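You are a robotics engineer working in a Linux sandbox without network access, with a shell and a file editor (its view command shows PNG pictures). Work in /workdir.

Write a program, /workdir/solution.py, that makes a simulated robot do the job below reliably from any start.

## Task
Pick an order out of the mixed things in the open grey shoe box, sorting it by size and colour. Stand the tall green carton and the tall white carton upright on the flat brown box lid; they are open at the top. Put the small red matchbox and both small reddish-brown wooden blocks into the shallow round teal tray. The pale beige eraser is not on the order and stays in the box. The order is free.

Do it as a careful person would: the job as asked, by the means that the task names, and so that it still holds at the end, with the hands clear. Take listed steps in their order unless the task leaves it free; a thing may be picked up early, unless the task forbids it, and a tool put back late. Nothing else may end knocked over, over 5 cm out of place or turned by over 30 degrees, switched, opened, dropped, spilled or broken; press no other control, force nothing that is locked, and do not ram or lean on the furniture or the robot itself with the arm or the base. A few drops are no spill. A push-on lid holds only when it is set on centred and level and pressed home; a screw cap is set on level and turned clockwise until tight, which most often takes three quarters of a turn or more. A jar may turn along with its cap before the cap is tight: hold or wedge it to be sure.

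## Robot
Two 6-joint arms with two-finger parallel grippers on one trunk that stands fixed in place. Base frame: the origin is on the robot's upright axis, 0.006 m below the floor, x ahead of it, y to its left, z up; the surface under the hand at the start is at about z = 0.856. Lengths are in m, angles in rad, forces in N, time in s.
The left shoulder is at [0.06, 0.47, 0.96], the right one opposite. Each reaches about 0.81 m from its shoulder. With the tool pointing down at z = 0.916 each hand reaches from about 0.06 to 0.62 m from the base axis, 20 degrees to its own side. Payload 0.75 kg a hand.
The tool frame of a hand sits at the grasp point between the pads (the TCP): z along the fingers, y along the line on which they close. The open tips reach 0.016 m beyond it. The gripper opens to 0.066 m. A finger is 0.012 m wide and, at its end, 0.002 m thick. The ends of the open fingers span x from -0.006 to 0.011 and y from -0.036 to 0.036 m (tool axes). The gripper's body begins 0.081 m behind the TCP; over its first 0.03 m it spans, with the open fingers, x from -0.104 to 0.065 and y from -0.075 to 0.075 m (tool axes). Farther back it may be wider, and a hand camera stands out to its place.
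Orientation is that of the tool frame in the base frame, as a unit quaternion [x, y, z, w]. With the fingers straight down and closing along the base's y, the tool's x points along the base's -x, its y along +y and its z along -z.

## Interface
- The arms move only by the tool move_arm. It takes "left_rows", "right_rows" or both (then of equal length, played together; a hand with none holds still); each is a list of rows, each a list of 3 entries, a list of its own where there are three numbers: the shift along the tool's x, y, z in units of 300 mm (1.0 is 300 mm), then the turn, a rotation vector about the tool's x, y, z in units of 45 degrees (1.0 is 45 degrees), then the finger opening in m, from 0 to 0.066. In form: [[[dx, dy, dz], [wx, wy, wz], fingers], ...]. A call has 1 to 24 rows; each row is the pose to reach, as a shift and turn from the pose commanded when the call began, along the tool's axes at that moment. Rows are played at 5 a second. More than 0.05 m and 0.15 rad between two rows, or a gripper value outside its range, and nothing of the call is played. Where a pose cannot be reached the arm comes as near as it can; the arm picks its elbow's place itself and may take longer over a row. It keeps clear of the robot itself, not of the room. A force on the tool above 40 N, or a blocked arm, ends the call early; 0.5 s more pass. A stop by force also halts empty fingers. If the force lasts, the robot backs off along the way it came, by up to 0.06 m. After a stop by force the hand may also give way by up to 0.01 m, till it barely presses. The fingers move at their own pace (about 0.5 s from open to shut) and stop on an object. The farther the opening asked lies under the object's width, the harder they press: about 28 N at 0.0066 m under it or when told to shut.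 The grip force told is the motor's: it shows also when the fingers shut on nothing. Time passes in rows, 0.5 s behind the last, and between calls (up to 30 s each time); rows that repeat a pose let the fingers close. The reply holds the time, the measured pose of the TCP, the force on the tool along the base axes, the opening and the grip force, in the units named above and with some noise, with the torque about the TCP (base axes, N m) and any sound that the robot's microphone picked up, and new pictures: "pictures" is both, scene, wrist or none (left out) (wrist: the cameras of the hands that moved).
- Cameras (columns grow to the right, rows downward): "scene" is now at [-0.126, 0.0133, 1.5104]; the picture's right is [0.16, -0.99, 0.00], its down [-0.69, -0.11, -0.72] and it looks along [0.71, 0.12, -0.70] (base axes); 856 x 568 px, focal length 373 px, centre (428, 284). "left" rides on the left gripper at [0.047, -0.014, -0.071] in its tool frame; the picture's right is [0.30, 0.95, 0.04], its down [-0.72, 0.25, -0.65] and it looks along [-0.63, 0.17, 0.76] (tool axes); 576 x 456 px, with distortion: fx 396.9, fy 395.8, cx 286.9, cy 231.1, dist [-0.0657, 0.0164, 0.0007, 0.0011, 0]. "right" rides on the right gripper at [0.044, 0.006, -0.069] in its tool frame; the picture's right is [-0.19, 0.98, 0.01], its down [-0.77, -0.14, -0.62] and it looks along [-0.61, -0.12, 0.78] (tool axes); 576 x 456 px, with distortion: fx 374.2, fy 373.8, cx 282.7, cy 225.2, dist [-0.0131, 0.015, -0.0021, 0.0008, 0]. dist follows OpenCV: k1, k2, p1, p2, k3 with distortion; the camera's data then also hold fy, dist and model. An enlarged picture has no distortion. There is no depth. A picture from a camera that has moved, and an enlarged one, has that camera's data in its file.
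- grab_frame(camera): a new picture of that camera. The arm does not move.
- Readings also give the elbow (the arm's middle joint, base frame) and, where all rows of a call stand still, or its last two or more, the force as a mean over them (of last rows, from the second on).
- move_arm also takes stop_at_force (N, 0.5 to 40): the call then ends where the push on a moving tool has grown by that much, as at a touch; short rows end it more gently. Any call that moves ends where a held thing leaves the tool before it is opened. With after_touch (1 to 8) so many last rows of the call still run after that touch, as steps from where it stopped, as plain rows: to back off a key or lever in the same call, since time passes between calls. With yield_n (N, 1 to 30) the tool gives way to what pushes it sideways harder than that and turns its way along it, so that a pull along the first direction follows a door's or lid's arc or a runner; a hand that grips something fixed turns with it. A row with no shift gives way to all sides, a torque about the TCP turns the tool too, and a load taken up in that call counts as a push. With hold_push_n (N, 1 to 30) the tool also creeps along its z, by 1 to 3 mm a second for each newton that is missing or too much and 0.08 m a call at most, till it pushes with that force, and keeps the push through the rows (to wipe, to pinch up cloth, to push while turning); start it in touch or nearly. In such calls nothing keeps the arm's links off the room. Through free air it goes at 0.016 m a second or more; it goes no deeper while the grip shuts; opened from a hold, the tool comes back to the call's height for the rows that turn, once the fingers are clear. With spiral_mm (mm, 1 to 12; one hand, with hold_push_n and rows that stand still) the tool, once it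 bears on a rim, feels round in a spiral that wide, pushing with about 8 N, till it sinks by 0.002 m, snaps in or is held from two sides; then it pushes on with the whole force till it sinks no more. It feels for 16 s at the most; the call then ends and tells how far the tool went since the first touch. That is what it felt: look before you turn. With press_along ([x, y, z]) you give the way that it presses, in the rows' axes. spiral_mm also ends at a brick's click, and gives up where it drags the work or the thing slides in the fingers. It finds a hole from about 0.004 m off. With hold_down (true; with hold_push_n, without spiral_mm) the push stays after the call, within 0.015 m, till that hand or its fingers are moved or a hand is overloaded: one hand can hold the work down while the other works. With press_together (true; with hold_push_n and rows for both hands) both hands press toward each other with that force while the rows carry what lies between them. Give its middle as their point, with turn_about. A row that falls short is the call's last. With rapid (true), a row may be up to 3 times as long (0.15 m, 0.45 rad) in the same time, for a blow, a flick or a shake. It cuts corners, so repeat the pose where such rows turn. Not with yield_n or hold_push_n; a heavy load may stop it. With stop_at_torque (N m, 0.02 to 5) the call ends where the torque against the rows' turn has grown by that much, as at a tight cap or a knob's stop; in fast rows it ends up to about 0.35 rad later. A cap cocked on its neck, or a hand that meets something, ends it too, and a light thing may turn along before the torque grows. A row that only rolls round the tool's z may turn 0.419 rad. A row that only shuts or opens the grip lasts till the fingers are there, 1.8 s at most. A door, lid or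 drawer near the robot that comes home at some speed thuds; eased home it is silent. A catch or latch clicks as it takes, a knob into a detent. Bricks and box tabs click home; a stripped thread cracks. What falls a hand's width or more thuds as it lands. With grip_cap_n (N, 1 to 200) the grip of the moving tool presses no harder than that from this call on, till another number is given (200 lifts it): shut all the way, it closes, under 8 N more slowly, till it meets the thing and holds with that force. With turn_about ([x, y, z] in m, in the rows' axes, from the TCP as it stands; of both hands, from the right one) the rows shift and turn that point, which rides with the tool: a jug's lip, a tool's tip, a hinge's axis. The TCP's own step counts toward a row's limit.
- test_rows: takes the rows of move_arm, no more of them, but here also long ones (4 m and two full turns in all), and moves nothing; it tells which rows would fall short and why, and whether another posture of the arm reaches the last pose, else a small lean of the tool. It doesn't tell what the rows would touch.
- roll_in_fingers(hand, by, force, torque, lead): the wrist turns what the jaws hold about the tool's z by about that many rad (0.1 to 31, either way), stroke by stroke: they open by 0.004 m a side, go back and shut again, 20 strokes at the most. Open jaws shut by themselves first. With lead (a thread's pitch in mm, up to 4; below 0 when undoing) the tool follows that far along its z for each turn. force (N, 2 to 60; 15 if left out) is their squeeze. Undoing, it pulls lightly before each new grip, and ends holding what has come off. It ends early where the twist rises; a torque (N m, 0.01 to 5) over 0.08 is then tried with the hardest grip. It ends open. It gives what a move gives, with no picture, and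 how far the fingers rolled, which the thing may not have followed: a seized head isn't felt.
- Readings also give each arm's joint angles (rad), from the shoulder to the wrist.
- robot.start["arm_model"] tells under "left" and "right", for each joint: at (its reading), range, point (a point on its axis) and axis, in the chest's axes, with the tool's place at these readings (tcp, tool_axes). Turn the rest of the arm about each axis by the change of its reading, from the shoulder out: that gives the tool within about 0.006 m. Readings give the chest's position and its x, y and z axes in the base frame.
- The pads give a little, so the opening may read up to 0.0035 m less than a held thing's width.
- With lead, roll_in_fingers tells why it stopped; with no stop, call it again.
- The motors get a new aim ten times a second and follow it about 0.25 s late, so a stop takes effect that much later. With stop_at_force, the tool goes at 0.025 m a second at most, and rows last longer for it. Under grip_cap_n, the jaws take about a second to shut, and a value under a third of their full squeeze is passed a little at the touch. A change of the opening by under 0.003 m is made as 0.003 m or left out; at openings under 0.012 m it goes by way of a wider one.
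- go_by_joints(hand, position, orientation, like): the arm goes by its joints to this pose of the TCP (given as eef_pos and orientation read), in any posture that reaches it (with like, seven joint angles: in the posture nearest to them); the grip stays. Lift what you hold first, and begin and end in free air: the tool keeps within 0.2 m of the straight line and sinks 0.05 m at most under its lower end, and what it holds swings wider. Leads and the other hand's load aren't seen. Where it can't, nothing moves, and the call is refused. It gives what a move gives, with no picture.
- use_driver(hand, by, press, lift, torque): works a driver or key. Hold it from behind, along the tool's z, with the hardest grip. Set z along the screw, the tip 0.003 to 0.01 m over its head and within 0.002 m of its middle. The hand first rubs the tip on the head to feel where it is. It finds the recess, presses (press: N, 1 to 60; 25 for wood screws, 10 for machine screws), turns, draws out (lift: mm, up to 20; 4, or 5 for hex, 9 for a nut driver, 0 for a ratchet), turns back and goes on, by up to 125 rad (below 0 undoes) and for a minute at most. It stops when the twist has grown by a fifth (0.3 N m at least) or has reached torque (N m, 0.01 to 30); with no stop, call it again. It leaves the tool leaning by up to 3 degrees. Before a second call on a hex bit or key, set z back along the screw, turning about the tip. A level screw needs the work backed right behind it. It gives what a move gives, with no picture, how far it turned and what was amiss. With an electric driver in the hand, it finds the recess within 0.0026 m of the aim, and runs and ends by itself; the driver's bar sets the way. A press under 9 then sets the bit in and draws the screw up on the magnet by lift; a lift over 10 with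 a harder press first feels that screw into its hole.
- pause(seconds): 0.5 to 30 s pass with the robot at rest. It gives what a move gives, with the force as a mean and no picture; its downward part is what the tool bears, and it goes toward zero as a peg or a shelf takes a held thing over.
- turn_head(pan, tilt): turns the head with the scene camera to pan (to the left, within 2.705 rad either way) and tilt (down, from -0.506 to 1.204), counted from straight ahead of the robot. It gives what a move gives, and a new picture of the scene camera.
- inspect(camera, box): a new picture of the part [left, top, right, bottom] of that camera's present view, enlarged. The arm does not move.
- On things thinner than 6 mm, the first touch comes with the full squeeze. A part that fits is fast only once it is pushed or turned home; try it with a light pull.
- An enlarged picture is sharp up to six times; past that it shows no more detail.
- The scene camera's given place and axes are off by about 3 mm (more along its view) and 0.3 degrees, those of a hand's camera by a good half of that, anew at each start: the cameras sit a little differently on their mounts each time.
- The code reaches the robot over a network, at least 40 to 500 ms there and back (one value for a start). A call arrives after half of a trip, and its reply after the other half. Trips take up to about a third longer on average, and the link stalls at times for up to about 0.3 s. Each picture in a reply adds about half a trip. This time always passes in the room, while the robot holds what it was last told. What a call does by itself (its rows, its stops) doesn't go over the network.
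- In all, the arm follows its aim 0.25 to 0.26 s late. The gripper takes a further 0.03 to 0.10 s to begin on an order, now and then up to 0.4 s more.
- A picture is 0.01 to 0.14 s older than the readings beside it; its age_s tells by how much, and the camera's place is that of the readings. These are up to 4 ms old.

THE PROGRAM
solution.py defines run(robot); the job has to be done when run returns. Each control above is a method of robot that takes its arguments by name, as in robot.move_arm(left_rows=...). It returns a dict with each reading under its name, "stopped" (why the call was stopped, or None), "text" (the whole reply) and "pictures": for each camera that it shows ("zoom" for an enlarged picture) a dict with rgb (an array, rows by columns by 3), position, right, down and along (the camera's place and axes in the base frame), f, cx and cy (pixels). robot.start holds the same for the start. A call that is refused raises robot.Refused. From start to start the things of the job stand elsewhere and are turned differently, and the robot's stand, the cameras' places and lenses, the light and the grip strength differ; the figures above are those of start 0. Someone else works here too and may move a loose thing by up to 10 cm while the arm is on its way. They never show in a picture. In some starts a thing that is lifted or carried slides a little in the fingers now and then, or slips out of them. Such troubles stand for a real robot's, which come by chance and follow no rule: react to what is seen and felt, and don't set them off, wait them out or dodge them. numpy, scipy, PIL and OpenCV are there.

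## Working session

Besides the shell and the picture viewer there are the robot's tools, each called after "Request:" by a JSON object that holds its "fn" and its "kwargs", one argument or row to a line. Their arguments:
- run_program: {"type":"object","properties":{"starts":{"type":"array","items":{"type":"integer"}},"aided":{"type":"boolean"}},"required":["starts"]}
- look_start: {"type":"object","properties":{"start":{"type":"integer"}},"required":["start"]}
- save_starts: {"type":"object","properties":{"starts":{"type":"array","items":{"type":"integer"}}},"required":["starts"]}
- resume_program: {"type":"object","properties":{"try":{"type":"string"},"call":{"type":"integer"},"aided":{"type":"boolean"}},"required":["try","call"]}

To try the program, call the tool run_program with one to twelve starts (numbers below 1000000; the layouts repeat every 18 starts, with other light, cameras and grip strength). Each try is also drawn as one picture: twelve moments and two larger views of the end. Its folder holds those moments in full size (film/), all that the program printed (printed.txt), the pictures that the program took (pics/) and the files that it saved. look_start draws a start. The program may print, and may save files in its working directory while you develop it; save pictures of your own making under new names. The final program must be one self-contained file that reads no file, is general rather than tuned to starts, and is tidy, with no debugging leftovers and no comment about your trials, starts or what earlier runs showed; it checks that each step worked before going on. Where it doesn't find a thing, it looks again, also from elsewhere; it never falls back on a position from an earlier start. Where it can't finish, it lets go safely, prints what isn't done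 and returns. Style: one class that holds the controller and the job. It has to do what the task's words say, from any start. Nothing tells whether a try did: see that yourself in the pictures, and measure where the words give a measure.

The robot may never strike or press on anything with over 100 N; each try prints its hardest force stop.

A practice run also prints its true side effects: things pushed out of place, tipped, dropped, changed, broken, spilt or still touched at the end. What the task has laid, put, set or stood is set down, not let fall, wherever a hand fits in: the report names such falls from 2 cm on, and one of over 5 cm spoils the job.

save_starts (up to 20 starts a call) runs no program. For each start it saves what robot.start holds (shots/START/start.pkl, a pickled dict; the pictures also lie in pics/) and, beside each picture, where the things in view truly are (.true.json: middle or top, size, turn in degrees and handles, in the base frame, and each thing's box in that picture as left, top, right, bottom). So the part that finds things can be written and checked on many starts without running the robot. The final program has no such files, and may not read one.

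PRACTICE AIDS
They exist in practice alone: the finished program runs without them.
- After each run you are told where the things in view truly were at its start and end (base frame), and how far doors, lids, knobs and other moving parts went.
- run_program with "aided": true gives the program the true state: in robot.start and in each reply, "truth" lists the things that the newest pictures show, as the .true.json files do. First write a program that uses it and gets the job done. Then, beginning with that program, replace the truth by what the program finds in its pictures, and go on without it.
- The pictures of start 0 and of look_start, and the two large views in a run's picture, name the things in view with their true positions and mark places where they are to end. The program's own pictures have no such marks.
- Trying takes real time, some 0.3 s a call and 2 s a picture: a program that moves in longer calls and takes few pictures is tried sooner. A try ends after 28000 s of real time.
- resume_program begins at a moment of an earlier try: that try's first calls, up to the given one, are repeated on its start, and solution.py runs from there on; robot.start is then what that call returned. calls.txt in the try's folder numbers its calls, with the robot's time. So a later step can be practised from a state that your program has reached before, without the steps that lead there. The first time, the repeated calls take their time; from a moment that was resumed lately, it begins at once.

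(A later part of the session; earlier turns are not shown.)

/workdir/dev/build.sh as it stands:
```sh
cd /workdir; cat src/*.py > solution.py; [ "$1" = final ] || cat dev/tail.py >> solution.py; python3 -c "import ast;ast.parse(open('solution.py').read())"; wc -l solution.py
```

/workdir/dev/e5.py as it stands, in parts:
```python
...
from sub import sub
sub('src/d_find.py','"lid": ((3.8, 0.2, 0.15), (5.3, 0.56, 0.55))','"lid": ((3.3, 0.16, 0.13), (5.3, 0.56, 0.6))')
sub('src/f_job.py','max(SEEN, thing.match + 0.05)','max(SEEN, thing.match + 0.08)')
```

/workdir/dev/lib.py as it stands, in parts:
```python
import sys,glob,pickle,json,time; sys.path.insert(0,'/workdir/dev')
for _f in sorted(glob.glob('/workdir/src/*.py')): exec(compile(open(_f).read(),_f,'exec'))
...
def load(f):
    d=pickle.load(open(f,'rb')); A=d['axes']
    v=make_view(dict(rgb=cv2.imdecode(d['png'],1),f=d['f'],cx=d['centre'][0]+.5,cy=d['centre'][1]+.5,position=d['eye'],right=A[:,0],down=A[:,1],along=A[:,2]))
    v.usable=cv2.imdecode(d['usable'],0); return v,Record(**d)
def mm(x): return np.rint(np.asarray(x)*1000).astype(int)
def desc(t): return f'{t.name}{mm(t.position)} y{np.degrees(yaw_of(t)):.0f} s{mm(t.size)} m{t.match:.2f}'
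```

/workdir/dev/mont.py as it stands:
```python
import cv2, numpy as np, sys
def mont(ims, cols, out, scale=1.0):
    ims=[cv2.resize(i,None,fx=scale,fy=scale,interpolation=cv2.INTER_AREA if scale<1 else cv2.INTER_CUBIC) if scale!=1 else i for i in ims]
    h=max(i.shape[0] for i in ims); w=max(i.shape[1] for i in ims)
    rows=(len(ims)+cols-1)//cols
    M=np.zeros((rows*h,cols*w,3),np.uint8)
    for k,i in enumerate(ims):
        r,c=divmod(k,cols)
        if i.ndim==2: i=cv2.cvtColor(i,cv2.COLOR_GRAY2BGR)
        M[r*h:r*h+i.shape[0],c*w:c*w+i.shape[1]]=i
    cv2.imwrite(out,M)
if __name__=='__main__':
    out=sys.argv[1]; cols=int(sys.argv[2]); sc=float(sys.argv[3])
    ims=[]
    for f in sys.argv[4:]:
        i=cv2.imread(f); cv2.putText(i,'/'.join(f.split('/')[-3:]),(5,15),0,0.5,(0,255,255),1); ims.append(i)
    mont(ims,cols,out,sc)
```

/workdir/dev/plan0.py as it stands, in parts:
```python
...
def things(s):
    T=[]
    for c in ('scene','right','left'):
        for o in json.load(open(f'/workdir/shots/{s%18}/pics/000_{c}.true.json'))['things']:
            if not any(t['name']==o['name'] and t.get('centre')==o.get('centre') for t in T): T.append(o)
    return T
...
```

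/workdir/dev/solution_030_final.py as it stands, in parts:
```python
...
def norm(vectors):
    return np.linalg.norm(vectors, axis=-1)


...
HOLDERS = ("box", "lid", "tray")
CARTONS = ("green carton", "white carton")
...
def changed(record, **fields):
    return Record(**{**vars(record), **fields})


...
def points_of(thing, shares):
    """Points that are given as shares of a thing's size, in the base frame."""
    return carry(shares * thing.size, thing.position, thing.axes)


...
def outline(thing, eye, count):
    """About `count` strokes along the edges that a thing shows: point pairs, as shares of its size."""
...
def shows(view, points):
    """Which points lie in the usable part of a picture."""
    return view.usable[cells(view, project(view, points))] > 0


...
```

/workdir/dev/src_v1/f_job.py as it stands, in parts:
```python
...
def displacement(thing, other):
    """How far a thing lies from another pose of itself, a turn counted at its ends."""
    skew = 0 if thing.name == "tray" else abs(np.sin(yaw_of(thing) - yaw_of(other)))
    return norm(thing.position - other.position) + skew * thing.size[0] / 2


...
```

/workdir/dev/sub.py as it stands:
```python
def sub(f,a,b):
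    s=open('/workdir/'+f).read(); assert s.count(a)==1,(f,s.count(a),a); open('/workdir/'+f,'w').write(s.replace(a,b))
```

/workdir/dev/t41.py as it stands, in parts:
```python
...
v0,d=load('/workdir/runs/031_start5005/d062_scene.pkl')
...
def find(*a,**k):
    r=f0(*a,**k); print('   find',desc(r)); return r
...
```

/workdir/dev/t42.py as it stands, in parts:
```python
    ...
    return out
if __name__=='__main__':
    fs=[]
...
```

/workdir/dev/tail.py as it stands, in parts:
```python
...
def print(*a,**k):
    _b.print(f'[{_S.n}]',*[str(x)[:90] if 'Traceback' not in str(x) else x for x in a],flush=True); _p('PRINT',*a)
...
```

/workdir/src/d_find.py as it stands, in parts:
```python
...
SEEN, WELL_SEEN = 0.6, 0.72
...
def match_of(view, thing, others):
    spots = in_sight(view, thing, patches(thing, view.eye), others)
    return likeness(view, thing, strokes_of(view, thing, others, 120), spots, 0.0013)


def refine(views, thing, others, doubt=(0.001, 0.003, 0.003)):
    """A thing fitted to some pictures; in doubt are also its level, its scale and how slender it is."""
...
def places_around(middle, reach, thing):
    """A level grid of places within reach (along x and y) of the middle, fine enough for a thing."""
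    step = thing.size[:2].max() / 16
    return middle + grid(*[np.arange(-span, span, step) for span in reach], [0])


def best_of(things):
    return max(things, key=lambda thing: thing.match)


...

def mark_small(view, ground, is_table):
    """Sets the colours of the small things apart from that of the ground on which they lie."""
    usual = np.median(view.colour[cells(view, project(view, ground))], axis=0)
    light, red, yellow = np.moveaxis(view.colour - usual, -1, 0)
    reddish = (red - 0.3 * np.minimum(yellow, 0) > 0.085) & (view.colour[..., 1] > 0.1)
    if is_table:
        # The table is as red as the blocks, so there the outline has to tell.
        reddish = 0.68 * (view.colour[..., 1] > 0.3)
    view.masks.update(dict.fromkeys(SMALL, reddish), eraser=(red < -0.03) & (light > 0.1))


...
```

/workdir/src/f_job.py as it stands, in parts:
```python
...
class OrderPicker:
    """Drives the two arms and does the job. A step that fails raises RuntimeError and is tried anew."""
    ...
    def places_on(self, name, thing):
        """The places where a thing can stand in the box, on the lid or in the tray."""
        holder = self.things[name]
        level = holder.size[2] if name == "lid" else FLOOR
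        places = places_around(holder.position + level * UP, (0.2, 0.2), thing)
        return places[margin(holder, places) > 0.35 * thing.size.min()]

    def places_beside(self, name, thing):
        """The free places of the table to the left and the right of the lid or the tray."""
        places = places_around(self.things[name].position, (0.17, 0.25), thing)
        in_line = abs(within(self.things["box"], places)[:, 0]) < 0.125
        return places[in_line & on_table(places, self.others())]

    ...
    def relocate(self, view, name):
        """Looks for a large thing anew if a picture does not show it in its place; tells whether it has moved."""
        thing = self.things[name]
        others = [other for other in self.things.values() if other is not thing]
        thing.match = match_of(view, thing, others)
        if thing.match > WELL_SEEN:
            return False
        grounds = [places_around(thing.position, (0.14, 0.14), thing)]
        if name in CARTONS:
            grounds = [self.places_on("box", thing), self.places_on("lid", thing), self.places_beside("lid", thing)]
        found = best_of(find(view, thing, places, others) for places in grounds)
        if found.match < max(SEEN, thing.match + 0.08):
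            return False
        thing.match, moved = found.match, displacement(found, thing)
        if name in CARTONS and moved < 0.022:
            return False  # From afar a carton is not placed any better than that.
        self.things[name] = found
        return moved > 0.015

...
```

```bash
cd /workdir && cat > dev/t43.py <<'EOF'
import pickle,numpy as np,collections
R=pickle.load(open('/tmp/t42.pkl','rb'))
print(len(R),collections.Counter((r['name'],bool(r['holding'])) for r in R))
def s(r): return f"{r['f'][14:-10]:22s} {r['name'][:5]:5s} h{int(r['holding'])} m{r['m']:.2f} mask{r['masked']:.2f} n{r['n']:3d} ref{r['ref']:.2f}/{r['refd']*1000:.0f} "+' '.join(f'{a:.2f}/{b*1000:.0f}' for a,b,c in r['riv'])
for r in sorted(R,key=lambda r:r['name']):
    far=[a for a,b,c in r['riv'] if b>.022]
    if far and max(far)>.52: print(s(r))
EOF
python dev/t43.py
```

```text
1027 Counter({('green carton', False): 279, ('green carton', True): 273, ('tray', True): 117, ('white carton', False): 112, ('box', True): 98, ('white carton', True): 77, ('lid', True): 24, ('tray', False): 19, ('lid', False): 15, ('box', False): 13})
026_start2014/d066     box   h1 m0.66 mask0.60 n 87 ref0.66/0 0.53/126
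026_start3000/d068     box   h1 m0.67 mask0.58 n 89 ref0.67/0 0.54/35
026_start3003/d189     box   h1 m0.67 mask0.26 n 92 ref0.82/5 0.54/67
026_start3003/d191     box   h1 m0.66 mask0.29 n 92 ref0.81/5 0.56/79
027_start3004/d067     box   h1 m0.68 mask0.60 n 87 ref0.68/0 0.53/126
027_start3014/d138     box   h0 m0.53 mask0.00 n 92 ref0.88/27 0.88/27
028_start4012/d066     box   h1 m0.67 mask0.59 n 87 ref0.68/1 0.55/126
026_start2006/d047     green h0 m0.69 mask0.00 n121 ref0.80/6 0.28/551 0.79/6 0.54/262
026_start2006/d062     green h1 m0.57 mask0.32 n121 ref0.67/9 0.29/554 0.63/53 0.54/198
026_start2006/d076     green h0 m0.69 mask0.00 n121 ref0.81/5 0.31/549 0.81/5 0.55/236
026_start2006/d077     green h0 m0.70 mask0.00 n121 ref0.81/5 0.31/550 0.82/8 0.53/263
026_start2006/d098     green h1 m0.71 mask0.00 n121 ref0.82/5 0.28/542 0.81/6 0.53/236
026_start2006/d100     green h1 m0.71 mask0.00 n121 ref0.82/5 0.24/539 0.82/6 0.54/264
026_start2006/d112     green h0 m0.70 mask0.00 n121 ref0.81/4 0.27/542 0.82/4 0.54/264
026_start2006/d130     green h1 m0.70 mask0.00 n121 ref0.83/5 0.24/540 0.81/6 0.54/264
026_start2006/d132     green h1 m0.71 mask0.00 n121 ref0.82/5 0.26/553 0.82/6 0.55/264
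026_start2006/d146     green h0 m0.71 mask0.00 n121 ref0.84/5 0.27/542 0.84/5 0.53/240
026_start2006/d164     green h1 m0.70 mask0.00 n121 ref0.82/5 0.26/530 0.83/5 0.55/263
026_start2006/d166     green h1 m0.70 mask0.00 n121 ref0.82/5 0.28/529 0.82/5 0.54/234
026_start2006/d178     green h0 m0.69 mask0.00 n121 ref0.81/5 0.26/522 0.81/5 0.54/263
026_start2006/d180     green h0 m0.69 mask0.00 n121 ref0.82/5 0.27/523 0.81/5 0.54/235
026_start2006/d183     green h0 m0.70 mask0.00 n121 ref0.81/5 0.27/530 0.82/4 0.53/255
026_start2030/d048     green h0 m0.67 mask0.00 n119 ref0.85/6 0.32/318 0.85/6 0.58/164
026_start2030/d081     green h0 m0.67 mask0.00 n119 ref0.85/6 0.30/434 0.85/6 0.57/163
026_start2030/d110     green h0 m0.68 mask0.00 n119 ref0.86/5 0.26/290 0.86/5 0.56/154
026_start2030/d111     green h0 m0.68 mask0.00 n119 ref0.86/5 0.00/0 0.86/6 0.57/162
026_start2030/d129     green h1 m0.68 mask0.00 n119 ref0.86/5 0.00/0 0.86/6 0.58/163
026_start2030/d146     green h0 m0.67 mask0.00 n119 ref0.86/5 0.00/0 0.86/6 0.56/153
026_start2030/d154     green h0 m0.67 mask0.00 n119 ref0.86/5 0.24/359 0.86/6 0.58/165
026_start2030/d172     green h1 m0.67 mask0.00 n119 ref0.85/5 0.25/370 0.85/6 0.58/163
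026_start2030/d174     green h1 m0.67 mask0.00 n119 ref0.86/5 0.26/370 0.86/6 0.57/153
026_start2030/d187     green h0 m0.67 mask0.00 n119 ref0.86/5 0.24/370 0.86/5 0.56/163
026_start2030/d207     green h1 m0.67 mask0.00 n119 ref0.85/5 0.25/370 0.85/6 0.57/163
026_start2030/d221     green h0 m0.68 mask0.00 n119 ref0.86/5 0.00/0 0.86/6 0.56/164
026_start2030/d223     green h0 m0.69 mask0.00 n119 ref0.86/5 0.00/0 0.85/6 0.58/150
026_start2030/d224     green h0 m0.70 mask0.00 n119 ref0.85/5 0.00/0 0.85/6 0.56/163
026_start2030/d226     green h0 m0.69 mask0.00 n119 ref0.85/5 0.22/370 0.85/6 0.58/150
026_start2033/d186     green h0 m0.50 mask0.00 n122 ref0.76/15 0.21/357 0.78/15 0.54/108
026_start2033/d188     green h0 m0.50 mask0.00 n122 ref0.76/15 0.22/352 0.78/15 0.53/109
026_start3003/d047     green h0 m0.71 mask0.00 n119 ref0.75/4 0.33/505 0.75/5 0.56/236
026_start3003/d064     green h1 m0.51 mask0.45 n119 ref0.58/9 0.23/536 0.53/8 0.54/214
026_start3003/d143     green h0 m0.72 mask0.00 n119 ref0.77/4 0.27/549 0.75/8 0.52/238
026_start3003/d223     green h1 m0.72 mask0.00 n119 ref0.76/4 0.27/535 0.77/4 0.52/237
026_start3009/d049     green h0 m0.67 mask0.00 n119 ref0.79/10 0.41/343 0.79/10 0.52/226
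026_start3009/d083     green h0 m0.68 mask0.00 n119 ref0.78/10 0.19/420 0.79/10 0.52/229
026_start3009/d111     green h0 m0.68 mask0.00 n119 ref0.78/10 0.26/354 0.79/10 0.54/227
026_start3009/d176     green h1 m0.67 mask0.00 n119 ref0.78/10 0.28/353 0.78/10 0.53/227
026_start3009/d210     green h1 m0.68 mask0.00 n119 ref0.78/10 0.28/276 0.78/10 0.57/160
026_start3009/d230     green h0 m0.67 mask0.00 n119 ref0.79/10 0.30/348 0.79/10 0.54/227
027_start3002/d083     green h0 m0.71 mask0.00 n119 ref0.84/8 0.20/441 0.83/9 0.58/164
027_start3002/d114     green h0 m0.68 mask0.00 n119 ref0.82/8 0.27/362 0.82/9 0.58/163
027_start3002/d115     green h0 m0.69 mask0.00 n119 ref0.83/8 0.29/362 0.82/9 0.56/153
027_start3002/d133     green h1 m0.70 mask0.00 n119 ref0.81/8 0.29/362 0.83/9 0.57/162
027_start3002/d135     green h1 m0.69 mask0.00 n119 ref0.83/8 0.22/371 0.82/9 0.56/151
027_start3002/d149     green h0 m0.68 mask0.00 n119 ref0.81/8 0.21/372 0.80/9 0.58/163
027_start3002/d166     green h1 m0.69 mask0.00 n119 ref0.82/8 0.27/362 0.82/9 0.59/162
027_start3002/d168     green h1 m0.69 mask0.00 n119 ref0.82/8 0.28/362 0.81/8 0.57/164
027_start3002/d182     green h0 m0.71 mask0.00 n119 ref0.83/8 0.28/362 0.82/8 0.59/164
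027_start3002/d200     green h1 m0.72 mask0.00 n119 ref0.83/8 0.27/362 0.84/8 0.58/164
027_start3002/d202     green h1 m0.70 mask0.00 n119 ref0.83/8 0.28/362 0.83/9 0.56/164
027_start3002/d216     green h0 m0.70 mask0.00 n119 ref0.82/8 0.28/362 0.81/9 0.56/165
027_start3002/d218     green h0 m0.70 mask0.00 n119 ref0.82/8 0.28/361 0.82/8 0.58/164
027_start3002/d219     green h0 m0.70 mask0.00 n119 ref0.82/8 0.28/361 0.81/8 0.55/166
027_start3002/d221     green h0 m0.70 mask0.00 n119 ref0.83/8 0.28/362 0.83/9 0.57/165
027_start3004/d048     green h0 m0.64 mask0.00 n119 ref0.79/4 0.29/487 0.80/4 0.53/151
027_start3004/d083     green h0 m0.64 mask0.00 n119 ref0.80/4 0.19/442 0.79/4 0.55/151
027_start3004/d114     green h0 m0.64 mask0.00 n119 ref0.79/4 0.30/359 0.81/5 0.53/171
027_start3004/d115     green h0 m0.65 mask0.00 n119 ref0.79/4 0.29/359 0.80/5 0.53/152
027_start3004/d133     green h1 m0.64 mask0.00 n119 ref0.79/4 0.31/275 0.81/5 0.54/152
027_start3004/d135     green h1 m0.65 mask0.00 n119 ref0.79/4 0.32/275 0.79/4 0.54/152
027_start3004/d150     green h0 m0.64 mask0.00 n119 ref0.79/4 0.32/275 0.78/4 0.54/152
027_start3004/d167     green h1 m0.64 mask0.00 n119 ref0.78/4 0.29/273 0.81/5 0.53/152
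027_start3004/d169     green h1 m0.65 mask0.00 n119 ref0.79/4 0.30/273 0.79/4 0.53/152
027_start3004/d182     green h0 m0.64 mask0.00 n119 ref0.76/4 0.31/273 0.78/4 0.55/152
027_start3004/d200     green h1 m0.64 mask0.00 n119 ref0.76/4 0.32/369 0.79/3 0.56/152
027_start3004/d202     green h1 m0.65 mask0.00 n119 ref0.76/4 0.32/278 0.79/3 0.54/153
027_start3004/d215     green h0 m0.65 mask0.00 n119 ref0.76/4 0.32/278 0.78/3 0.54/153
027_start3004/d217     green h0 m0.64 mask0.00 n119 ref0.79/4 0.28/369 0.79/4 0.52/152
027_start3004/d218     green h0 m0.65 mask0.00 n119 ref0.79/4 0.32/278 0.79/4 0.53/152
027_start3004/d220     green h0 m0.65 mask0.00 n119 ref0.80/4 0.32/278 0.79/4 0.53/151
027_start3006/d047     green h0 m0.57 mask0.00 n122 ref0.76/11 0.32/484 0.77/12 0.58/254
027_start3006/d062     green h1 m0.52 mask0.15 n122 ref0.69/11 0.29/536 0.70/12 0.55/254
027_start3006/d076     green h0 m0.56 mask0.00 n122 ref0.78/11 0.25/540 0.79/11 0.55/254
027_start3006/d077     green h0 m0.56 mask0.00 n122 ref0.78/11 0.28/535 0.79/12 0.56/253
027_start3006/d115     green h0 m0.52 mask0.00 n122 ref0.80/11 0.27/541 0.80/11 0.56/221
027_start3006/d131     green h1 m0.52 mask0.00 n122 ref0.79/11 0.28/535 0.79/11 0.56/253
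027_start3006/d133     green h1 m0.53 mask0.00 n122 ref0.80/11 0.28/538 0.80/11 0.53/224
027_start3006/d161     green h1 m0.53 mask0.00 n122 ref0.80/11 0.29/532 0.81/11 0.56/253
027_start3006/d163     green h1 m0.54 mask0.00 n122 ref0.78/11 0.27/533 0.78/11 0.56/254
027_start3006/d175     green h0 m0.54 mask0.00 n122 ref0.78/11 0.27/535 0.80/11 0.55/253
027_start3006/d177     green h0 m0.55 mask0.00 n122 ref0.78/11 0.28/535 0.79/11 0.58/254
027_start3006/d178     green h0 m0.54 mask0.00 n122 ref0.78/11 0.28/533 0.79/11 0.59/254
027_start3006/d180     green h0 m0.54 mask0.00 n122 ref0.78/11 0.28/540 0.78/11 0.56/256
027_start3013/d085     green h0 m0.60 mask0.00 n121 ref0.79/4 0.23/440 0.80/4 0.57/163
027_start3013/d165     green h1 m0.60 mask0.00 n116 ref0.78/4 0.21/385 0.79/4 0.53/169
027_start3013/d181     green h0 m0.59 mask0.00 n116 ref0.80/4 0.26/380 0.79/4 0.53/171
027_start3013/d197     green h1 m0.60 mask0.00 n116 ref0.79/4 0.24/381 0.79/4 0.52/168
027_start3013/d199     green h1 m0.60 mask0.00 n116 ref0.79/4 0.20/276 0.79/4 0.53/169
027_start3013/d213     green h0 m0.60 mask0.00 n116 ref0.79/4 0.21/276 0.79/4 0.54/170
027_start3013/d215     green h0 m0.60 mask0.00 n116 ref0.79/4 0.20/276 0.79/4 0.53/170
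027_start3014/d047     green h0 m0.72 mask0.00 n121 ref0.78/4 0.29/547 0.81/6 0.54/263
027_start3014/d062     green h1 m0.57 mask0.32 n121 ref0.67/4 0.25/548 0.63/47 0.54/267
027_start3014/d078     green h0 m0.72 mask0.00 n121 ref0.78/4 0.30/547 0.80/6 0.53/239
027_start3014/d101     green h1 m0.72 mask0.00 n121 ref0.79/4 0.28/564 0.80/4 0.55/233
027_start3015/d074     green h0 m0.63 mask0.00 n122 ref0.81/6 0.21/380 0.82/6 0.58/169
027_start3015/d075     green h0 m0.63 mask0.00 n122 ref0.81/6 0.22/380 0.82/7 0.59/168
027_start3015/d087     green h0 m0.63 mask0.00 n122 ref0.81/6 0.30/378 0.82/7 0.53/176
027_start3015/d104     green h1 m0.62 mask0.00 n122 ref0.81/6 0.26/372 0.83/7 0.59/166
027_start3015/d121     green h0 m0.62 mask0.00 n122 ref0.81/6 0.26/297 0.82/7 0.52/176
027_start3015/d139     green h1 m0.62 mask0.00 n122 ref0.80/6 0.23/380 0.81/7 0.54/176
027_start3015/d141     green h1 m0.62 mask0.00 n122 ref0.81/6 0.23/381 0.82/6 0.53/176
027_start3015/d155     green h0 m0.62 mask0.00 n122 ref0.82/7 0.25/381 0.81/6 0.53/178
027_start3015/d171     green h1 m0.62 mask0.00 n122 ref0.82/7 0.23/289 0.82/6 0.53/176
027_start3015/d187     green h0 m0.62 mask0.00 n122 ref0.83/6 0.25/383 0.84/7 0.54/176
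027_start3015/d188     green h0 m0.62 mask0.00 n122 ref0.82/6 0.28/299 0.83/7 0.57/176
027_start3015/d190     green h0 m0.62 mask0.00 n122 ref0.83/6 0.28/299 0.82/6 0.55/176
027_start3018/d068     green h1 m0.63 mask0.00 n119 ref0.82/7 0.39/485 0.82/7 0.52/151
027_start3018/d082     green h0 m0.64 mask0.00 n119 ref0.82/6 0.23/516 0.82/7 0.52/150
027_start3018/d142     green h1 m0.64 mask0.00 n119 ref0.82/7 0.24/356 0.82/7 0.52/150
028_start4001/d046     green h0 m0.72 mask0.00 n119 ref0.82/4 0.28/520 0.82/4 0.54/165
028_start4001/d156     green h0 m0.71 mask0.00 n115 ref0.80/4 0.30/375 0.80/3 0.52/162
028_start4004/d062     green h1 m0.48 mask0.31 n121 ref0.64/7 0.27/550 0.56/46 0.50/267
028_start4012/d047     green h0 m0.68 mask0.00 n122 ref0.85/7 0.21/455 0.85/7 0.53/150
028_start4012/d081     green h0 m0.68 mask0.00 n122 ref0.84/7 0.20/427 0.84/7 0.54/150
028_start4012/d111     green h0 m0.67 mask0.00 n122 ref0.79/11 0.29/267 0.84/6 0.53/149
028_start4012/d112     green h0 m0.69 mask0.00 n122 ref0.81/11 0.29/267 0.84/6 0.54/149
028_start4012/d132     green h1 m0.68 mask0.00 n122 ref0.80/11 0.29/268 0.85/6 0.54/150
028_start4012/d147     green h0 m0.66 mask0.00 n122 ref0.80/11 0.29/268 0.84/6 0.54/150
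028_start4012/d164     green h1 m0.67 mask0.00 n122 ref0.80/11 0.30/269 0.84/6 0.54/149
028_start4012/d198     green h1 m0.68 mask0.00 n122 ref0.80/11 0.31/274 0.83/6 0.53/150
028_start4012/d214     green h0 m0.67 mask0.00 n122 ref0.81/11 0.33/361 0.84/6 0.55/149
028_start4012/d216     green h0 m0.67 mask0.00 n122 ref0.80/11 0.32/361 0.81/10 0.56/144
028_start4012/d219     green h0 m0.67 mask0.00 n122 ref0.80/10 0.31/361 0.82/6 0.54/149
028_start4013/d102     green h1 m0.60 mask0.00 n119 ref0.82/5 0.36/284 0.82/6 0.55/166
028_start4013/d115     green h0 m0.60 mask0.00 n119 ref0.82/5 0.35/283 0.82/5 0.55/166
028_start4013/d145     green h1 m0.60 mask0.00 n119 ref0.82/5 0.33/286 0.82/6 0.56/166
028_start4013/d157     green h0 m0.60 mask0.00 n119 ref0.81/5 0.35/287 0.82/6 0.56/166
028_start4013/d192     green h0 m0.62 mask0.00 n119 ref0.81/5 0.34/287 0.80/6 0.54/150
028_start4013/d194     green h0 m0.62 mask0.00 n119 ref0.81/5 0.34/287 0.81/6 0.55/157
028_start4022/d062     green h1 m0.55 mask0.33 n119 ref0.63/8 0.25/539 0.56/52 0.50/205
028_start4022/d101     green h1 m0.66 mask0.00 n119 ref0.75/5 0.24/544 0.75/5 0.52/254
028_start4022/d113     green h0 m0.65 mask0.00 n119 ref0.74/5 0.27/544 0.75/5 0.52/255
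028_start4022/d131     green h1 m0.65 mask0.00 n119 ref0.75/5 0.25/546 0.75/4 0.53/274
028_start4022/d192     green h1 m0.67 mask0.00 n119 ref0.77/5 0.25/529 0.77/5 0.53/277
028_start4022/d194     green h1 m0.67 mask0.00 n119 ref0.77/5 0.27/530 0.77/5 0.52/254
028_start4031/d049     green h0 m0.69 mask0.00 n119 ref0.85/5 0.43/340 0.85/5 0.56/155
028_start4031/d083     green h0 m0.69 mask0.00 n119 ref0.83/5 0.31/348 0.84/5 0.58/156
028_start4031/d084     green h0 m0.69 mask0.00 n119 ref0.83/5 0.28/341 0.83/5 0.57/156
028_start4031/d101     green h1 m0.69 mask0.00 n119 ref0.83/5 0.30/278 0.83/5 0.56/156
028_start4031/d103     green h1 m0.69 mask0.00 n119 ref0.83/5 0.29/341 0.83/5 0.57/156
028_start4031/d117     green h0 m0.69 mask0.00 n119 ref0.82/5 0.30/278 0.83/5 0.56/141
028_start4031/d135     green h1 m0.69 mask0.00 n119 ref0.83/5 0.27/340 0.83/5 0.58/156
028_start4031/d137     green h1 m0.69 mask0.00 n119 ref0.82/5 0.26/345 0.83/5 0.56/156
028_start4031/d151     green h0 m0.69 mask0.00 n119 ref0.83/5 0.28/340 0.83/5 0.57/156
028_start4031/d169     green h1 m0.69 mask0.00 n119 ref0.82/5 0.31/278 0.83/5 0.58/156
028_start4031/d171     green h1 m0.69 mask0.00 n119 ref0.83/5 0.31/278 0.83/5 0.56/147
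028_start4031/d185     green h0 m0.69 mask0.00 n119 ref0.83/5 0.31/278 0.83/5 0.57/156
028_start4031/d187     green h0 m0.69 mask0.00 n119 ref0.82/5 0.31/278 0.83/5 0.55/147
028_start4031/d188     green h0 m0.69 mask0.00 n119 ref0.83/5 0.31/278 0.83/5 0.56/156
028_start4031/d190     green h0 m0.68 mask0.00 n119 ref0.82/5 0.31/278 0.83/5 0.58/156
031_start5005/d047     green h0 m0.48 mask0.00 n119 ref0.80/7 0.20/520 0.80/7 0.56/264
031_start5005/d064     green h1 m0.35 mask0.78 n103 ref0.42/8 0.32/547 0.26/250 0.53/168
031_start5005/d101     green h1 m0.45 mask0.00 n107 ref0.79/7 0.23/550 0.80/7 0.55/264
031_start5005/d103     green h1 m0.45 mask0.00 n107 ref0.79/7 0.22/550 0.79/7 0.58/267
031_start5005/d118     green h0 m0.45 mask0.00 n107 ref0.79/7 0.23/550 0.80/7 0.53/260
031_start5005/d136     green h1 m0.45 mask0.00 n107 ref0.79/7 0.27/575 0.79/7 0.52/262
031_start5005/d138     green h1 m0.45 mask0.00 n107 ref0.79/7 0.29/575 0.79/7 0.54/260
031_start5005/d172     green h1 m0.45 mask0.00 n107 ref0.79/7 0.24/550 0.79/7 0.58/267
031_start5005/d185     green h0 m0.46 mask0.00 n107 ref0.80/7 0.21/550 0.80/7 0.62/265
031_start5005/d188     green h0 m0.46 mask0.00 n107 ref0.79/7 0.22/550 0.80/7 0.58/266
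031_start5005/d190     green h0 m0.45 mask0.00 n107 ref0.79/7 0.21/550 0.80/7 0.58/262
026_start2015/d070     lid   h1 m0.66 mask0.42 n101 ref0.66/1 0.57/29
026_start2033/d069     lid   h1 m0.70 mask0.36 n100 ref0.70/0 0.61/28
026_start3009/d100     lid   h1 m0.67 mask0.11 n101 ref0.66/1 0.57/196
026_start3010/d229     lid   h0 m0.65 mask0.00 n 94 ref0.67/1 0.58/41
027_start3013/d102     lid   h1 m0.67 mask0.01 n 97 ref0.66/1 0.53/184
027_start3014/d138     lid   h0 m0.71 mask0.00 n 74 ref0.75/2 0.63/175
027_start3017/d067     lid   h1 m0.71 mask0.32 n100 ref0.71/0 0.66/189
026_start2006/d076     white h0 m0.66 mask0.00 n120 ref0.91/7 0.27/420 0.92/7 0.65/269
026_start2006/d077     white h0 m0.65 mask0.00 n120 ref0.91/7 0.27/420 0.92/7 0.67/269
026_start2006/d098     white h1 m0.65 mask0.00 n120 ref0.91/7 0.23/408 0.91/7 0.55/257
026_start2006/d100     white h1 m0.64 mask0.00 n120 ref0.90/6 0.28/412 0.91/6 0.56/257
026_start2006/d112     white h0 m0.63 mask0.00 n120 ref0.91/6 0.27/412 0.91/6 0.57/257
026_start2006/d130     white h1 m0.63 mask0.00 n120 ref0.91/6 0.28/409 0.91/6 0.58/257
026_start2006/d132     white h1 m0.63 mask0.00 n120 ref0.91/6 0.28/409 0.91/6 0.57/257
026_start2006/d146     white h0 m0.64 mask0.00 n120 ref0.91/6 0.38/421 0.91/6 0.54/257
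026_start2006/d164     white h1 m0.63 mask0.00 n120 ref0.91/6 0.41/415 0.92/6 0.55/257
026_start2006/d166     white h1 m0.66 mask0.00 n120 ref0.90/7 0.39/414 0.92/6 0.69/269
026_start2006/d178     white h0 m0.65 mask0.00 n120 ref0.90/7 0.39/415 0.91/6 0.71/257
026_start2006/d180     white h0 m0.66 mask0.00 n120 ref0.90/7 0.39/414 0.90/6 0.69/269
026_start2006/d181     white h0 m0.66 mask0.00 n120 ref0.90/7 0.39/414 0.90/6 0.69/269
026_start2006/d183     white h0 m0.65 mask0.00 n120 ref0.90/7 0.39/415 0.90/6 0.72/257
026_start2030/d110     white h0 m0.64 mask0.00 n119 ref0.82/4 0.30/164 0.83/3 0.56/219
026_start2030/d146     white h0 m0.65 mask0.00 n119 ref0.85/4 0.33/151 0.85/4 0.54/218
026_start2030/d187     white h0 m0.65 mask0.00 n119 ref0.85/4 0.00/0 0.85/4 0.55/218
026_start2030/d223     white h0 m0.67 mask0.00 n119 ref0.84/4 0.31/150 0.85/4 0.59/221
026_start2030/d224     white h0 m0.67 mask0.00 n119 ref0.85/4 0.31/151 0.85/4 0.59/221
026_start3009/d083     white h0 m0.69 mask0.00 n 89 ref0.88/5 0.88/5 0.38/404 0.74/384
027_start3002/d083     white h0 m0.66 mask0.00 n 86 ref0.84/4 0.77/12 0.39/403 0.60/372
027_start3014/d077     white h0 m0.70 mask0.00 n122 ref0.83/4 0.27/418 0.84/4 0.75/256
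027_start3014/d078     white h0 m0.71 mask0.00 n122 ref0.84/4 0.28/418 0.84/4 0.75/256
027_start3014/d101     white h1 m0.71 mask0.00 n122 ref0.84/4 0.27/418 0.84/4 0.75/256
027_start3014/d138     white h0 m0.72 mask0.00 n122 ref0.83/4 0.28/398 0.83/3 0.67/271
027_start3014/d156     white h1 m0.71 mask0.00 n122 ref0.82/4 0.28/399 0.83/4 0.76/256
027_start3014/d191     white h1 m0.71 mask0.00 n122 ref0.82/4 0.26/402 0.83/4 0.75/256
027_start3014/d193     white h1 m0.70 mask0.00 n122 ref0.82/4 0.27/399 0.82/4 0.76/256
027_start3014/d210     white h0 m0.72 mask0.00 n122 ref0.85/4 0.27/399 0.85/4 0.54/264
027_start3014/d213     white h0 m0.72 mask0.00 n122 ref0.85/4 0.27/399 0.85/4 0.75/256
028_start4004/d078     white h0 m0.50 mask0.00 n119 ref0.83/7 0.26/419 0.84/7 0.69/260
028_start4004/d079     white h0 m0.50 mask0.00 n119 ref0.83/7 0.28/417 0.84/7 0.70/261
028_start4004/d101     white h1 m0.50 mask0.00 n119 ref0.83/7 0.27/416 0.84/7 0.67/264
028_start4004/d103     white h1 m0.50 mask0.00 n119 ref0.83/7 0.29/419 0.83/7 0.71/261
028_start4004/d118     white h0 m0.49 mask0.00 n119 ref0.83/7 0.26/417 0.83/7 0.71/260
028_start4004/d136     white h1 m0.50 mask0.00 n119 ref0.83/7 0.28/415 0.84/7 0.68/260
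028_start4004/d138     white h1 m0.51 mask0.00 n119 ref0.83/7 0.27/416 0.83/7 0.66/265
028_start4004/d152     white h0 m0.49 mask0.00 n119 ref0.83/7 0.28/417 0.84/7 0.71/260
028_start4004/d170     white h1 m0.50 mask0.00 n119 ref0.83/7 0.25/413 0.85/7 0.72/260
028_start4004/d172     white h1 m0.51 mask0.00 n119 ref0.83/7 0.25/413 0.84/7 0.71/259
028_start4004/d185     white h0 m0.51 mask0.00 n119 ref0.83/7 0.37/427 0.83/7 0.67/265
028_start4004/d187     white h0 m0.51 mask0.00 n119 ref0.84/7 0.26/413 0.84/7 0.67/265
028_start4004/d188     white h0 m0.52 mask0.00 n119 ref0.83/7 0.29/398 0.84/7 0.72/261
028_start4004/d190     white h0 m0.50 mask0.00 n119 ref0.83/7 0.26/413 0.84/7 0.71/261
028_start4011/d097     white h1 m0.63 mask0.00 n120 ref0.86/5 0.52/422 0.86/5 0.39/140
028_start4022/d077     white h0 m0.54 mask0.00 n122 ref0.83/6 0.39/433 0.83/6 0.74/258
028_start4022/d078     white h0 m0.53 mask0.00 n122 ref0.82/6 0.38/432 0.82/6 0.73/258
028_start4022/d099     white h1 m0.54 mask0.00 n122 ref0.83/6 0.33/414 0.83/6 0.72/258
028_start4022/d101     white h1 m0.52 mask0.00 n122 ref0.82/6 0.33/413 0.82/6 0.73/258
028_start4022/d113     white h0 m0.53 mask0.00 n122 ref0.81/6 0.32/413 0.81/6 0.73/258
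028_start4022/d131     white h1 m0.53 mask0.00 n122 ref0.80/6 0.39/422 0.80/6 0.70/258
028_start4022/d133     white h1 m0.52 mask0.00 n122 ref0.82/6 0.39/422 0.82/6 0.71/258
028_start4022/d146     white h0 m0.54 mask0.00 n122 ref0.82/6 0.39/422 0.83/6 0.75/258
028_start4022/d175     white h0 m0.53 mask0.00 n122 ref0.81/6 0.30/417 0.82/6 0.73/258
028_start4022/d192     white h1 m0.53 mask0.00 n122 ref0.82/6 0.38/414 0.82/6 0.76/258
028_start4022/d194     white h1 m0.55 mask0.00 n122 ref0.82/6 0.36/413 0.83/6 0.76/258
028_start4022/d206     white h0 m0.54 mask0.00 n122 ref0.84/6 0.35/413 0.84/6 0.76/258
028_start4022/d208     white h0 m0.54 mask0.00 n122 ref0.84/6 0.34/413 0.84/6 0.74/258
028_start4022/d209     white h0 m0.54 mask0.00 n122 ref0.83/6 0.35/413 0.83/6 0.76/258
028_start4022/d211     white h0 m0.55 mask0.00 n122 ref0.83/6 0.35/413 0.83/6 0.75/258
031_start5005/d103     white h1 m0.50 mask0.00 n120 ref0.81/6 0.20/442 0.82/6 0.55/157
031_start5005/d118     white h0 m0.51 mask0.00 n120 ref0.81/6 0.18/443 0.80/6 0.53/155
031_start5005/d138     white h1 m0.50 mask0.00 n120 ref0.81/6 0.18/443 0.81/6 0.54/163
031_start5005/d153     white h0 m0.50 mask0.00 n120 ref0.80/6 0.17/437 0.81/6 0.54/157
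031_start5005/d170     white h1 m0.51 mask0.00 n120 ref0.81/6 0.17/193 0.81/6 0.54/161
031_start5005/d172     white h1 m0.51 mask0.00 n120 ref0.81/6 0.19/437 0.81/6 0.53/157
031_start5005/d187     white h0 m0.50 mask0.00 n120 ref0.81/6 0.25/464 0.82/6 0.55/155
031_start5005/d188     white h0 m0.51 mask0.00 n120 ref0.81/6 0.17/194 0.80/6 0.54/155
```

```bash
cd /workdir && cp src/f_job.py /tmp/f_job_030.py && cat > /tmp/e.py <<'EOF'
import sys; sys.path.insert(0,'/workdir/dev')
from sub import sub
sub('src/d_find.py','''def mark_small(view, ground, is_table):''','''def find_moved(view, thing, grounds, others):
    """A large thing in its last place, unless a fit elsewhere outweighs that and what a hand covers of it."""
    def merit(fitted):
        covered = np.mean(~shows(view, points_of(fitted, outline(fitted, view.eye, 60))))
        return fitted.match + 0.4 * covered - 0.5 * displacement(fitted, thing)

    rivals = [find(view, thing, places, others) for places in grounds]
    return max([thing, refine([view], thing, others)] + [rival for rival in rivals if rival.match >= SEEN], key=merit)


def mark_small(view, ground, is_table):''')
sub('src/f_job.py','''            grounds = [self.places_on("box", thing), self.places_on("lid", thing), self.places_beside("lid", thing)]
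        found = best_of(find(view, thing, places, others) for places in grounds)
''','''            beside = self.places_beside("lid", thing)
            grounds = [self.places_on("box", thing), self.places_on("lid", thing),
                       beside[norm(beside - thing.position) < 0.12]]
        found = find_moved(view, thing, grounds, others)
''')
EOF
python /tmp/e.py && cd dev && python t41.py 2>&1 | grep -A8 "083_zoom"
cat > t44.py <<'EOF'
from lib import *
from multiprocessing import Pool
def old_relocate(self, view, name):
    thing = self.things[name]
    others = [other for other in self.things.values() if other is not thing]
    thing.match = match_of(view, thing, others)
    if thing.match > WELL_SEEN: return False
    grounds = [places_around(thing.position, (0.14, 0.14), thing)]
    if name in CARTONS:
        grounds = [self.places_on("box", thing), self.places_on("lid", thing), self.places_beside("lid", thing)]
    found = best_of(find(view, thing, places, others) for places in grounds)
    if found.match < max(SEEN, thing.match + 0.08): return False
    thing.match, moved = found.match, displacement(found, thing)
    if name in CARTONS and moved < 0.022: return False
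    self.things[name] = found
    return moved > 0.015
def job(a):
    i,r=a; v,d=load(r['f']); n=r['name']; rnd=np.random.default_rng(i); t=d.things[n]
    def go(fn,shift):
        me=OrderPicker.__new__(OrderPicker); me.things={k:changed(x) for k,x in d.things.items()}; me.small=d.small
        me.things[n].position=t.position+shift; m=fn(me,v,n); return m,displacement(me.things[n],t)
    a=rnd.uniform(0,6.28); s=rnd.uniform(.03,.1)*np.array([np.cos(a),np.sin(a),0])
    return dict(r,same=go(OrderPicker.relocate,0),new=go(OrderPicker.relocate,s),old=go(old_relocate,s),s=s)
if __name__=='__main__':
    R=pickle.load(open('/tmp/t42.pkl','rb'))
    R=[r for i,r in enumerate(R) if (r['masked']>.05 and (r['name'] in CARTONS+('lid',) or i%2==0)) or i%12==0]
    print(len(R),flush=True)
    with Pool(2) as p: R=p.map(job,list(enumerate(R)),4)
    pickle.dump(R,open('/tmp/t44.pkl','wb'))
    for n in HOLDERS+CARTONS:
      for lo,hi in ((-1,.05),(.05,.35),(.35,1)):
        Q=[r for r in R if r['name']==n and lo<r['masked']<=hi]
        print(n,hi,len(Q),'false',sum(r['same'][0] for r in Q),'found new',sum(r['new'][1]<.02 for r in Q),'old',sum(r['old'][1]<.02 for r in Q),'wrong new',sum(r['new'][0] and r['new'][1]>.02 for r in Q),'old',sum(r['old'][0] and r['old'][1]>.02 for r in Q))
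EOF
time OMP_NUM_THREADS=1 python t44.py
```

```text
083_zoom box asked [13, 92, 775, 432] centre 394.0 262.0 centre of saved [393. 262.] w 763.8807947019867 762
around
      False
      box[357 -26 846] y-4 s[220 320 120] m0.89
      lid[375 321 845] y-4 s[208 307  35] m0.78
      tray[ 356 -368  845] y-1 s[207 207  21] m0.82
      green carton[379 377 881] y7 s[123  57 183] m0.70
      white carton[ 370  264 1016] y2 s[124  52 186] m0.86
087_zoom box asked [13, 156, 775, 432] centre 394.0 294.0 centre of saved [387.5 261.5] w 774.94688221709 762
222
box 0.05 3 false 0 found new 3 old 3 wrong new 0 old 0
box 0.35 0 false 0 found new 0 old 0 wrong new 0 old 0
box 1 22 false 0 found new 8 old 7 wrong new 0 old 0
lid 0.05 3 false 0 found new 2 old 3 wrong new 1 old 0
lid 0.35 9 false 0 found new 5 old 5 wrong new 2 old 2
lid 1 3 false 0 found new 2 old 2 wrong new 0 old 0
tray 0.05 2 false 0 found new 2 old 2 wrong new 0 old 0
tray 0.35 28 false 0 found new 27 old 27 wrong new 0 old 0
tray 1 35 false 0 found new 11 old 11 wrong new 0 old 0
green carton 0.05 34 false 0 found new 33 old 33 wrong new 0 old 0
green carton 0.35 17 false 0 found new 10 old 9 wrong new 3 old 3
green carton 1 48 false 0 found new 0 old 0 wrong new 0 old 0
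white carton 0.05 16 false 0 found new 16 old 16 wrong new 0 old 0
white carton 0.35 0 false 0 found new 0 old 0 wrong new 0 old 0
white carton 1 2 false 0 found new 0 old 0 wrong new 0 old 0
real	2m55.570s
user	5m43.873s
sys	0m2.115s
```

```bash
cd /workdir/dev && cat > t45.py <<'EOF'
from lib import *
R=pickle.load(open('/tmp/t44.pkl','rb'))
for r in R:
    if r['new'][0] and r['new'][1]>.02:
        v,d=load(r['f']); n=r['name']; t0=d.things[n]; t=changed(t0,position=t0.position+r['s']); o=[x for x in d.things.values() if x is not t0]
        me=OrderPicker.__new__(OrderPicker); me.things=d.things; me.small=d.small
        print(r['f'][14:],desc(t0),'shift',mm(r['s']),'true m',round(r['m'],2),round(r['ref'],2),'mask',round(r['masked'],2),'raw',round(match_of(v,t,o),2))
        print('    refit',desc(refine([v],t,o)))
        print('    rival',desc(find(v,t,me.places_on('lid',t) if n in CARTONS else places_around(t.position,(.14,.14),t),o)))
EOF
python t45.py
```

```text
026_start2006/d062_scene.pkl green carton[449 408 880] y17 s[130  60 204] m0.79 shift [-96  -7   0] true m 0.57 0.67 mask 0.32 raw 0.16
    refit green carton[363 400 880] y15 s[130  60 204] m0.28
    rival green carton[451 436 880] y40 s[130  60 204] m0.63
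026_start2033/d069_scene.pkl green carton[350 214 890] y-19 s[122  56 180] m0.78 shift [-28  51   0] true m 0.46 0.73 mask 0.11 raw 0.15
    refit green carton[341 256 890] y-9 s[122  56 180] m0.27
    rival green carton[367 218 890] y-24 s[122  56 180] m0.73
026_start3003/d189_scene.pkl lid[379 402 846] y4 s[208 308  35] m0.82 shift [-68  -1   0] true m 0.68 0.71 mask 0.34 raw 0.27
    refit lid[336 409 846] y4 s[208 308  35] m0.38
    rival lid[381 374 846] y3 s[208 308  35] m0.72
027_start3013/d197_scene.pkl lid[340 235 851] y-3 s[208 308  35] m0.69 shift [ 29 -29   0] true m 0.7 0.68 mask 0.0 raw 0.39
    refit lid[339 207 851] y-3 s[208 308  35] m0.69
    rival lid[340 234 851] y-3 s[208 308  35] m0.69
027_start3014/d062_scene.pkl green carton[443 410 883] y18 s[130  60 205] m0.81 shift [ 78 -22   0] true m 0.57 0.67 mask 0.32 raw 0.31
    refit green carton[512 391 883] y14 s[130  60 205] m0.40
    rival green carton[437 432 883] y40 s[129  60 205] m0.63
028_start4031/d070_scene.pkl lid[348 166 855] y-2 s[209 309  35] m0.78 shift [-46 -64   0] true m 0.67 0.61 mask 0.33 raw 0.32
    refit lid[294  90 855] y-1 s[209 309  35] m0.42
    rival lid[328 166 855] y-2 s[209 309  35] m0.61
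```

```bash
cd /workdir
bash dev/build.sh
```

```text
1723 solution.py
```

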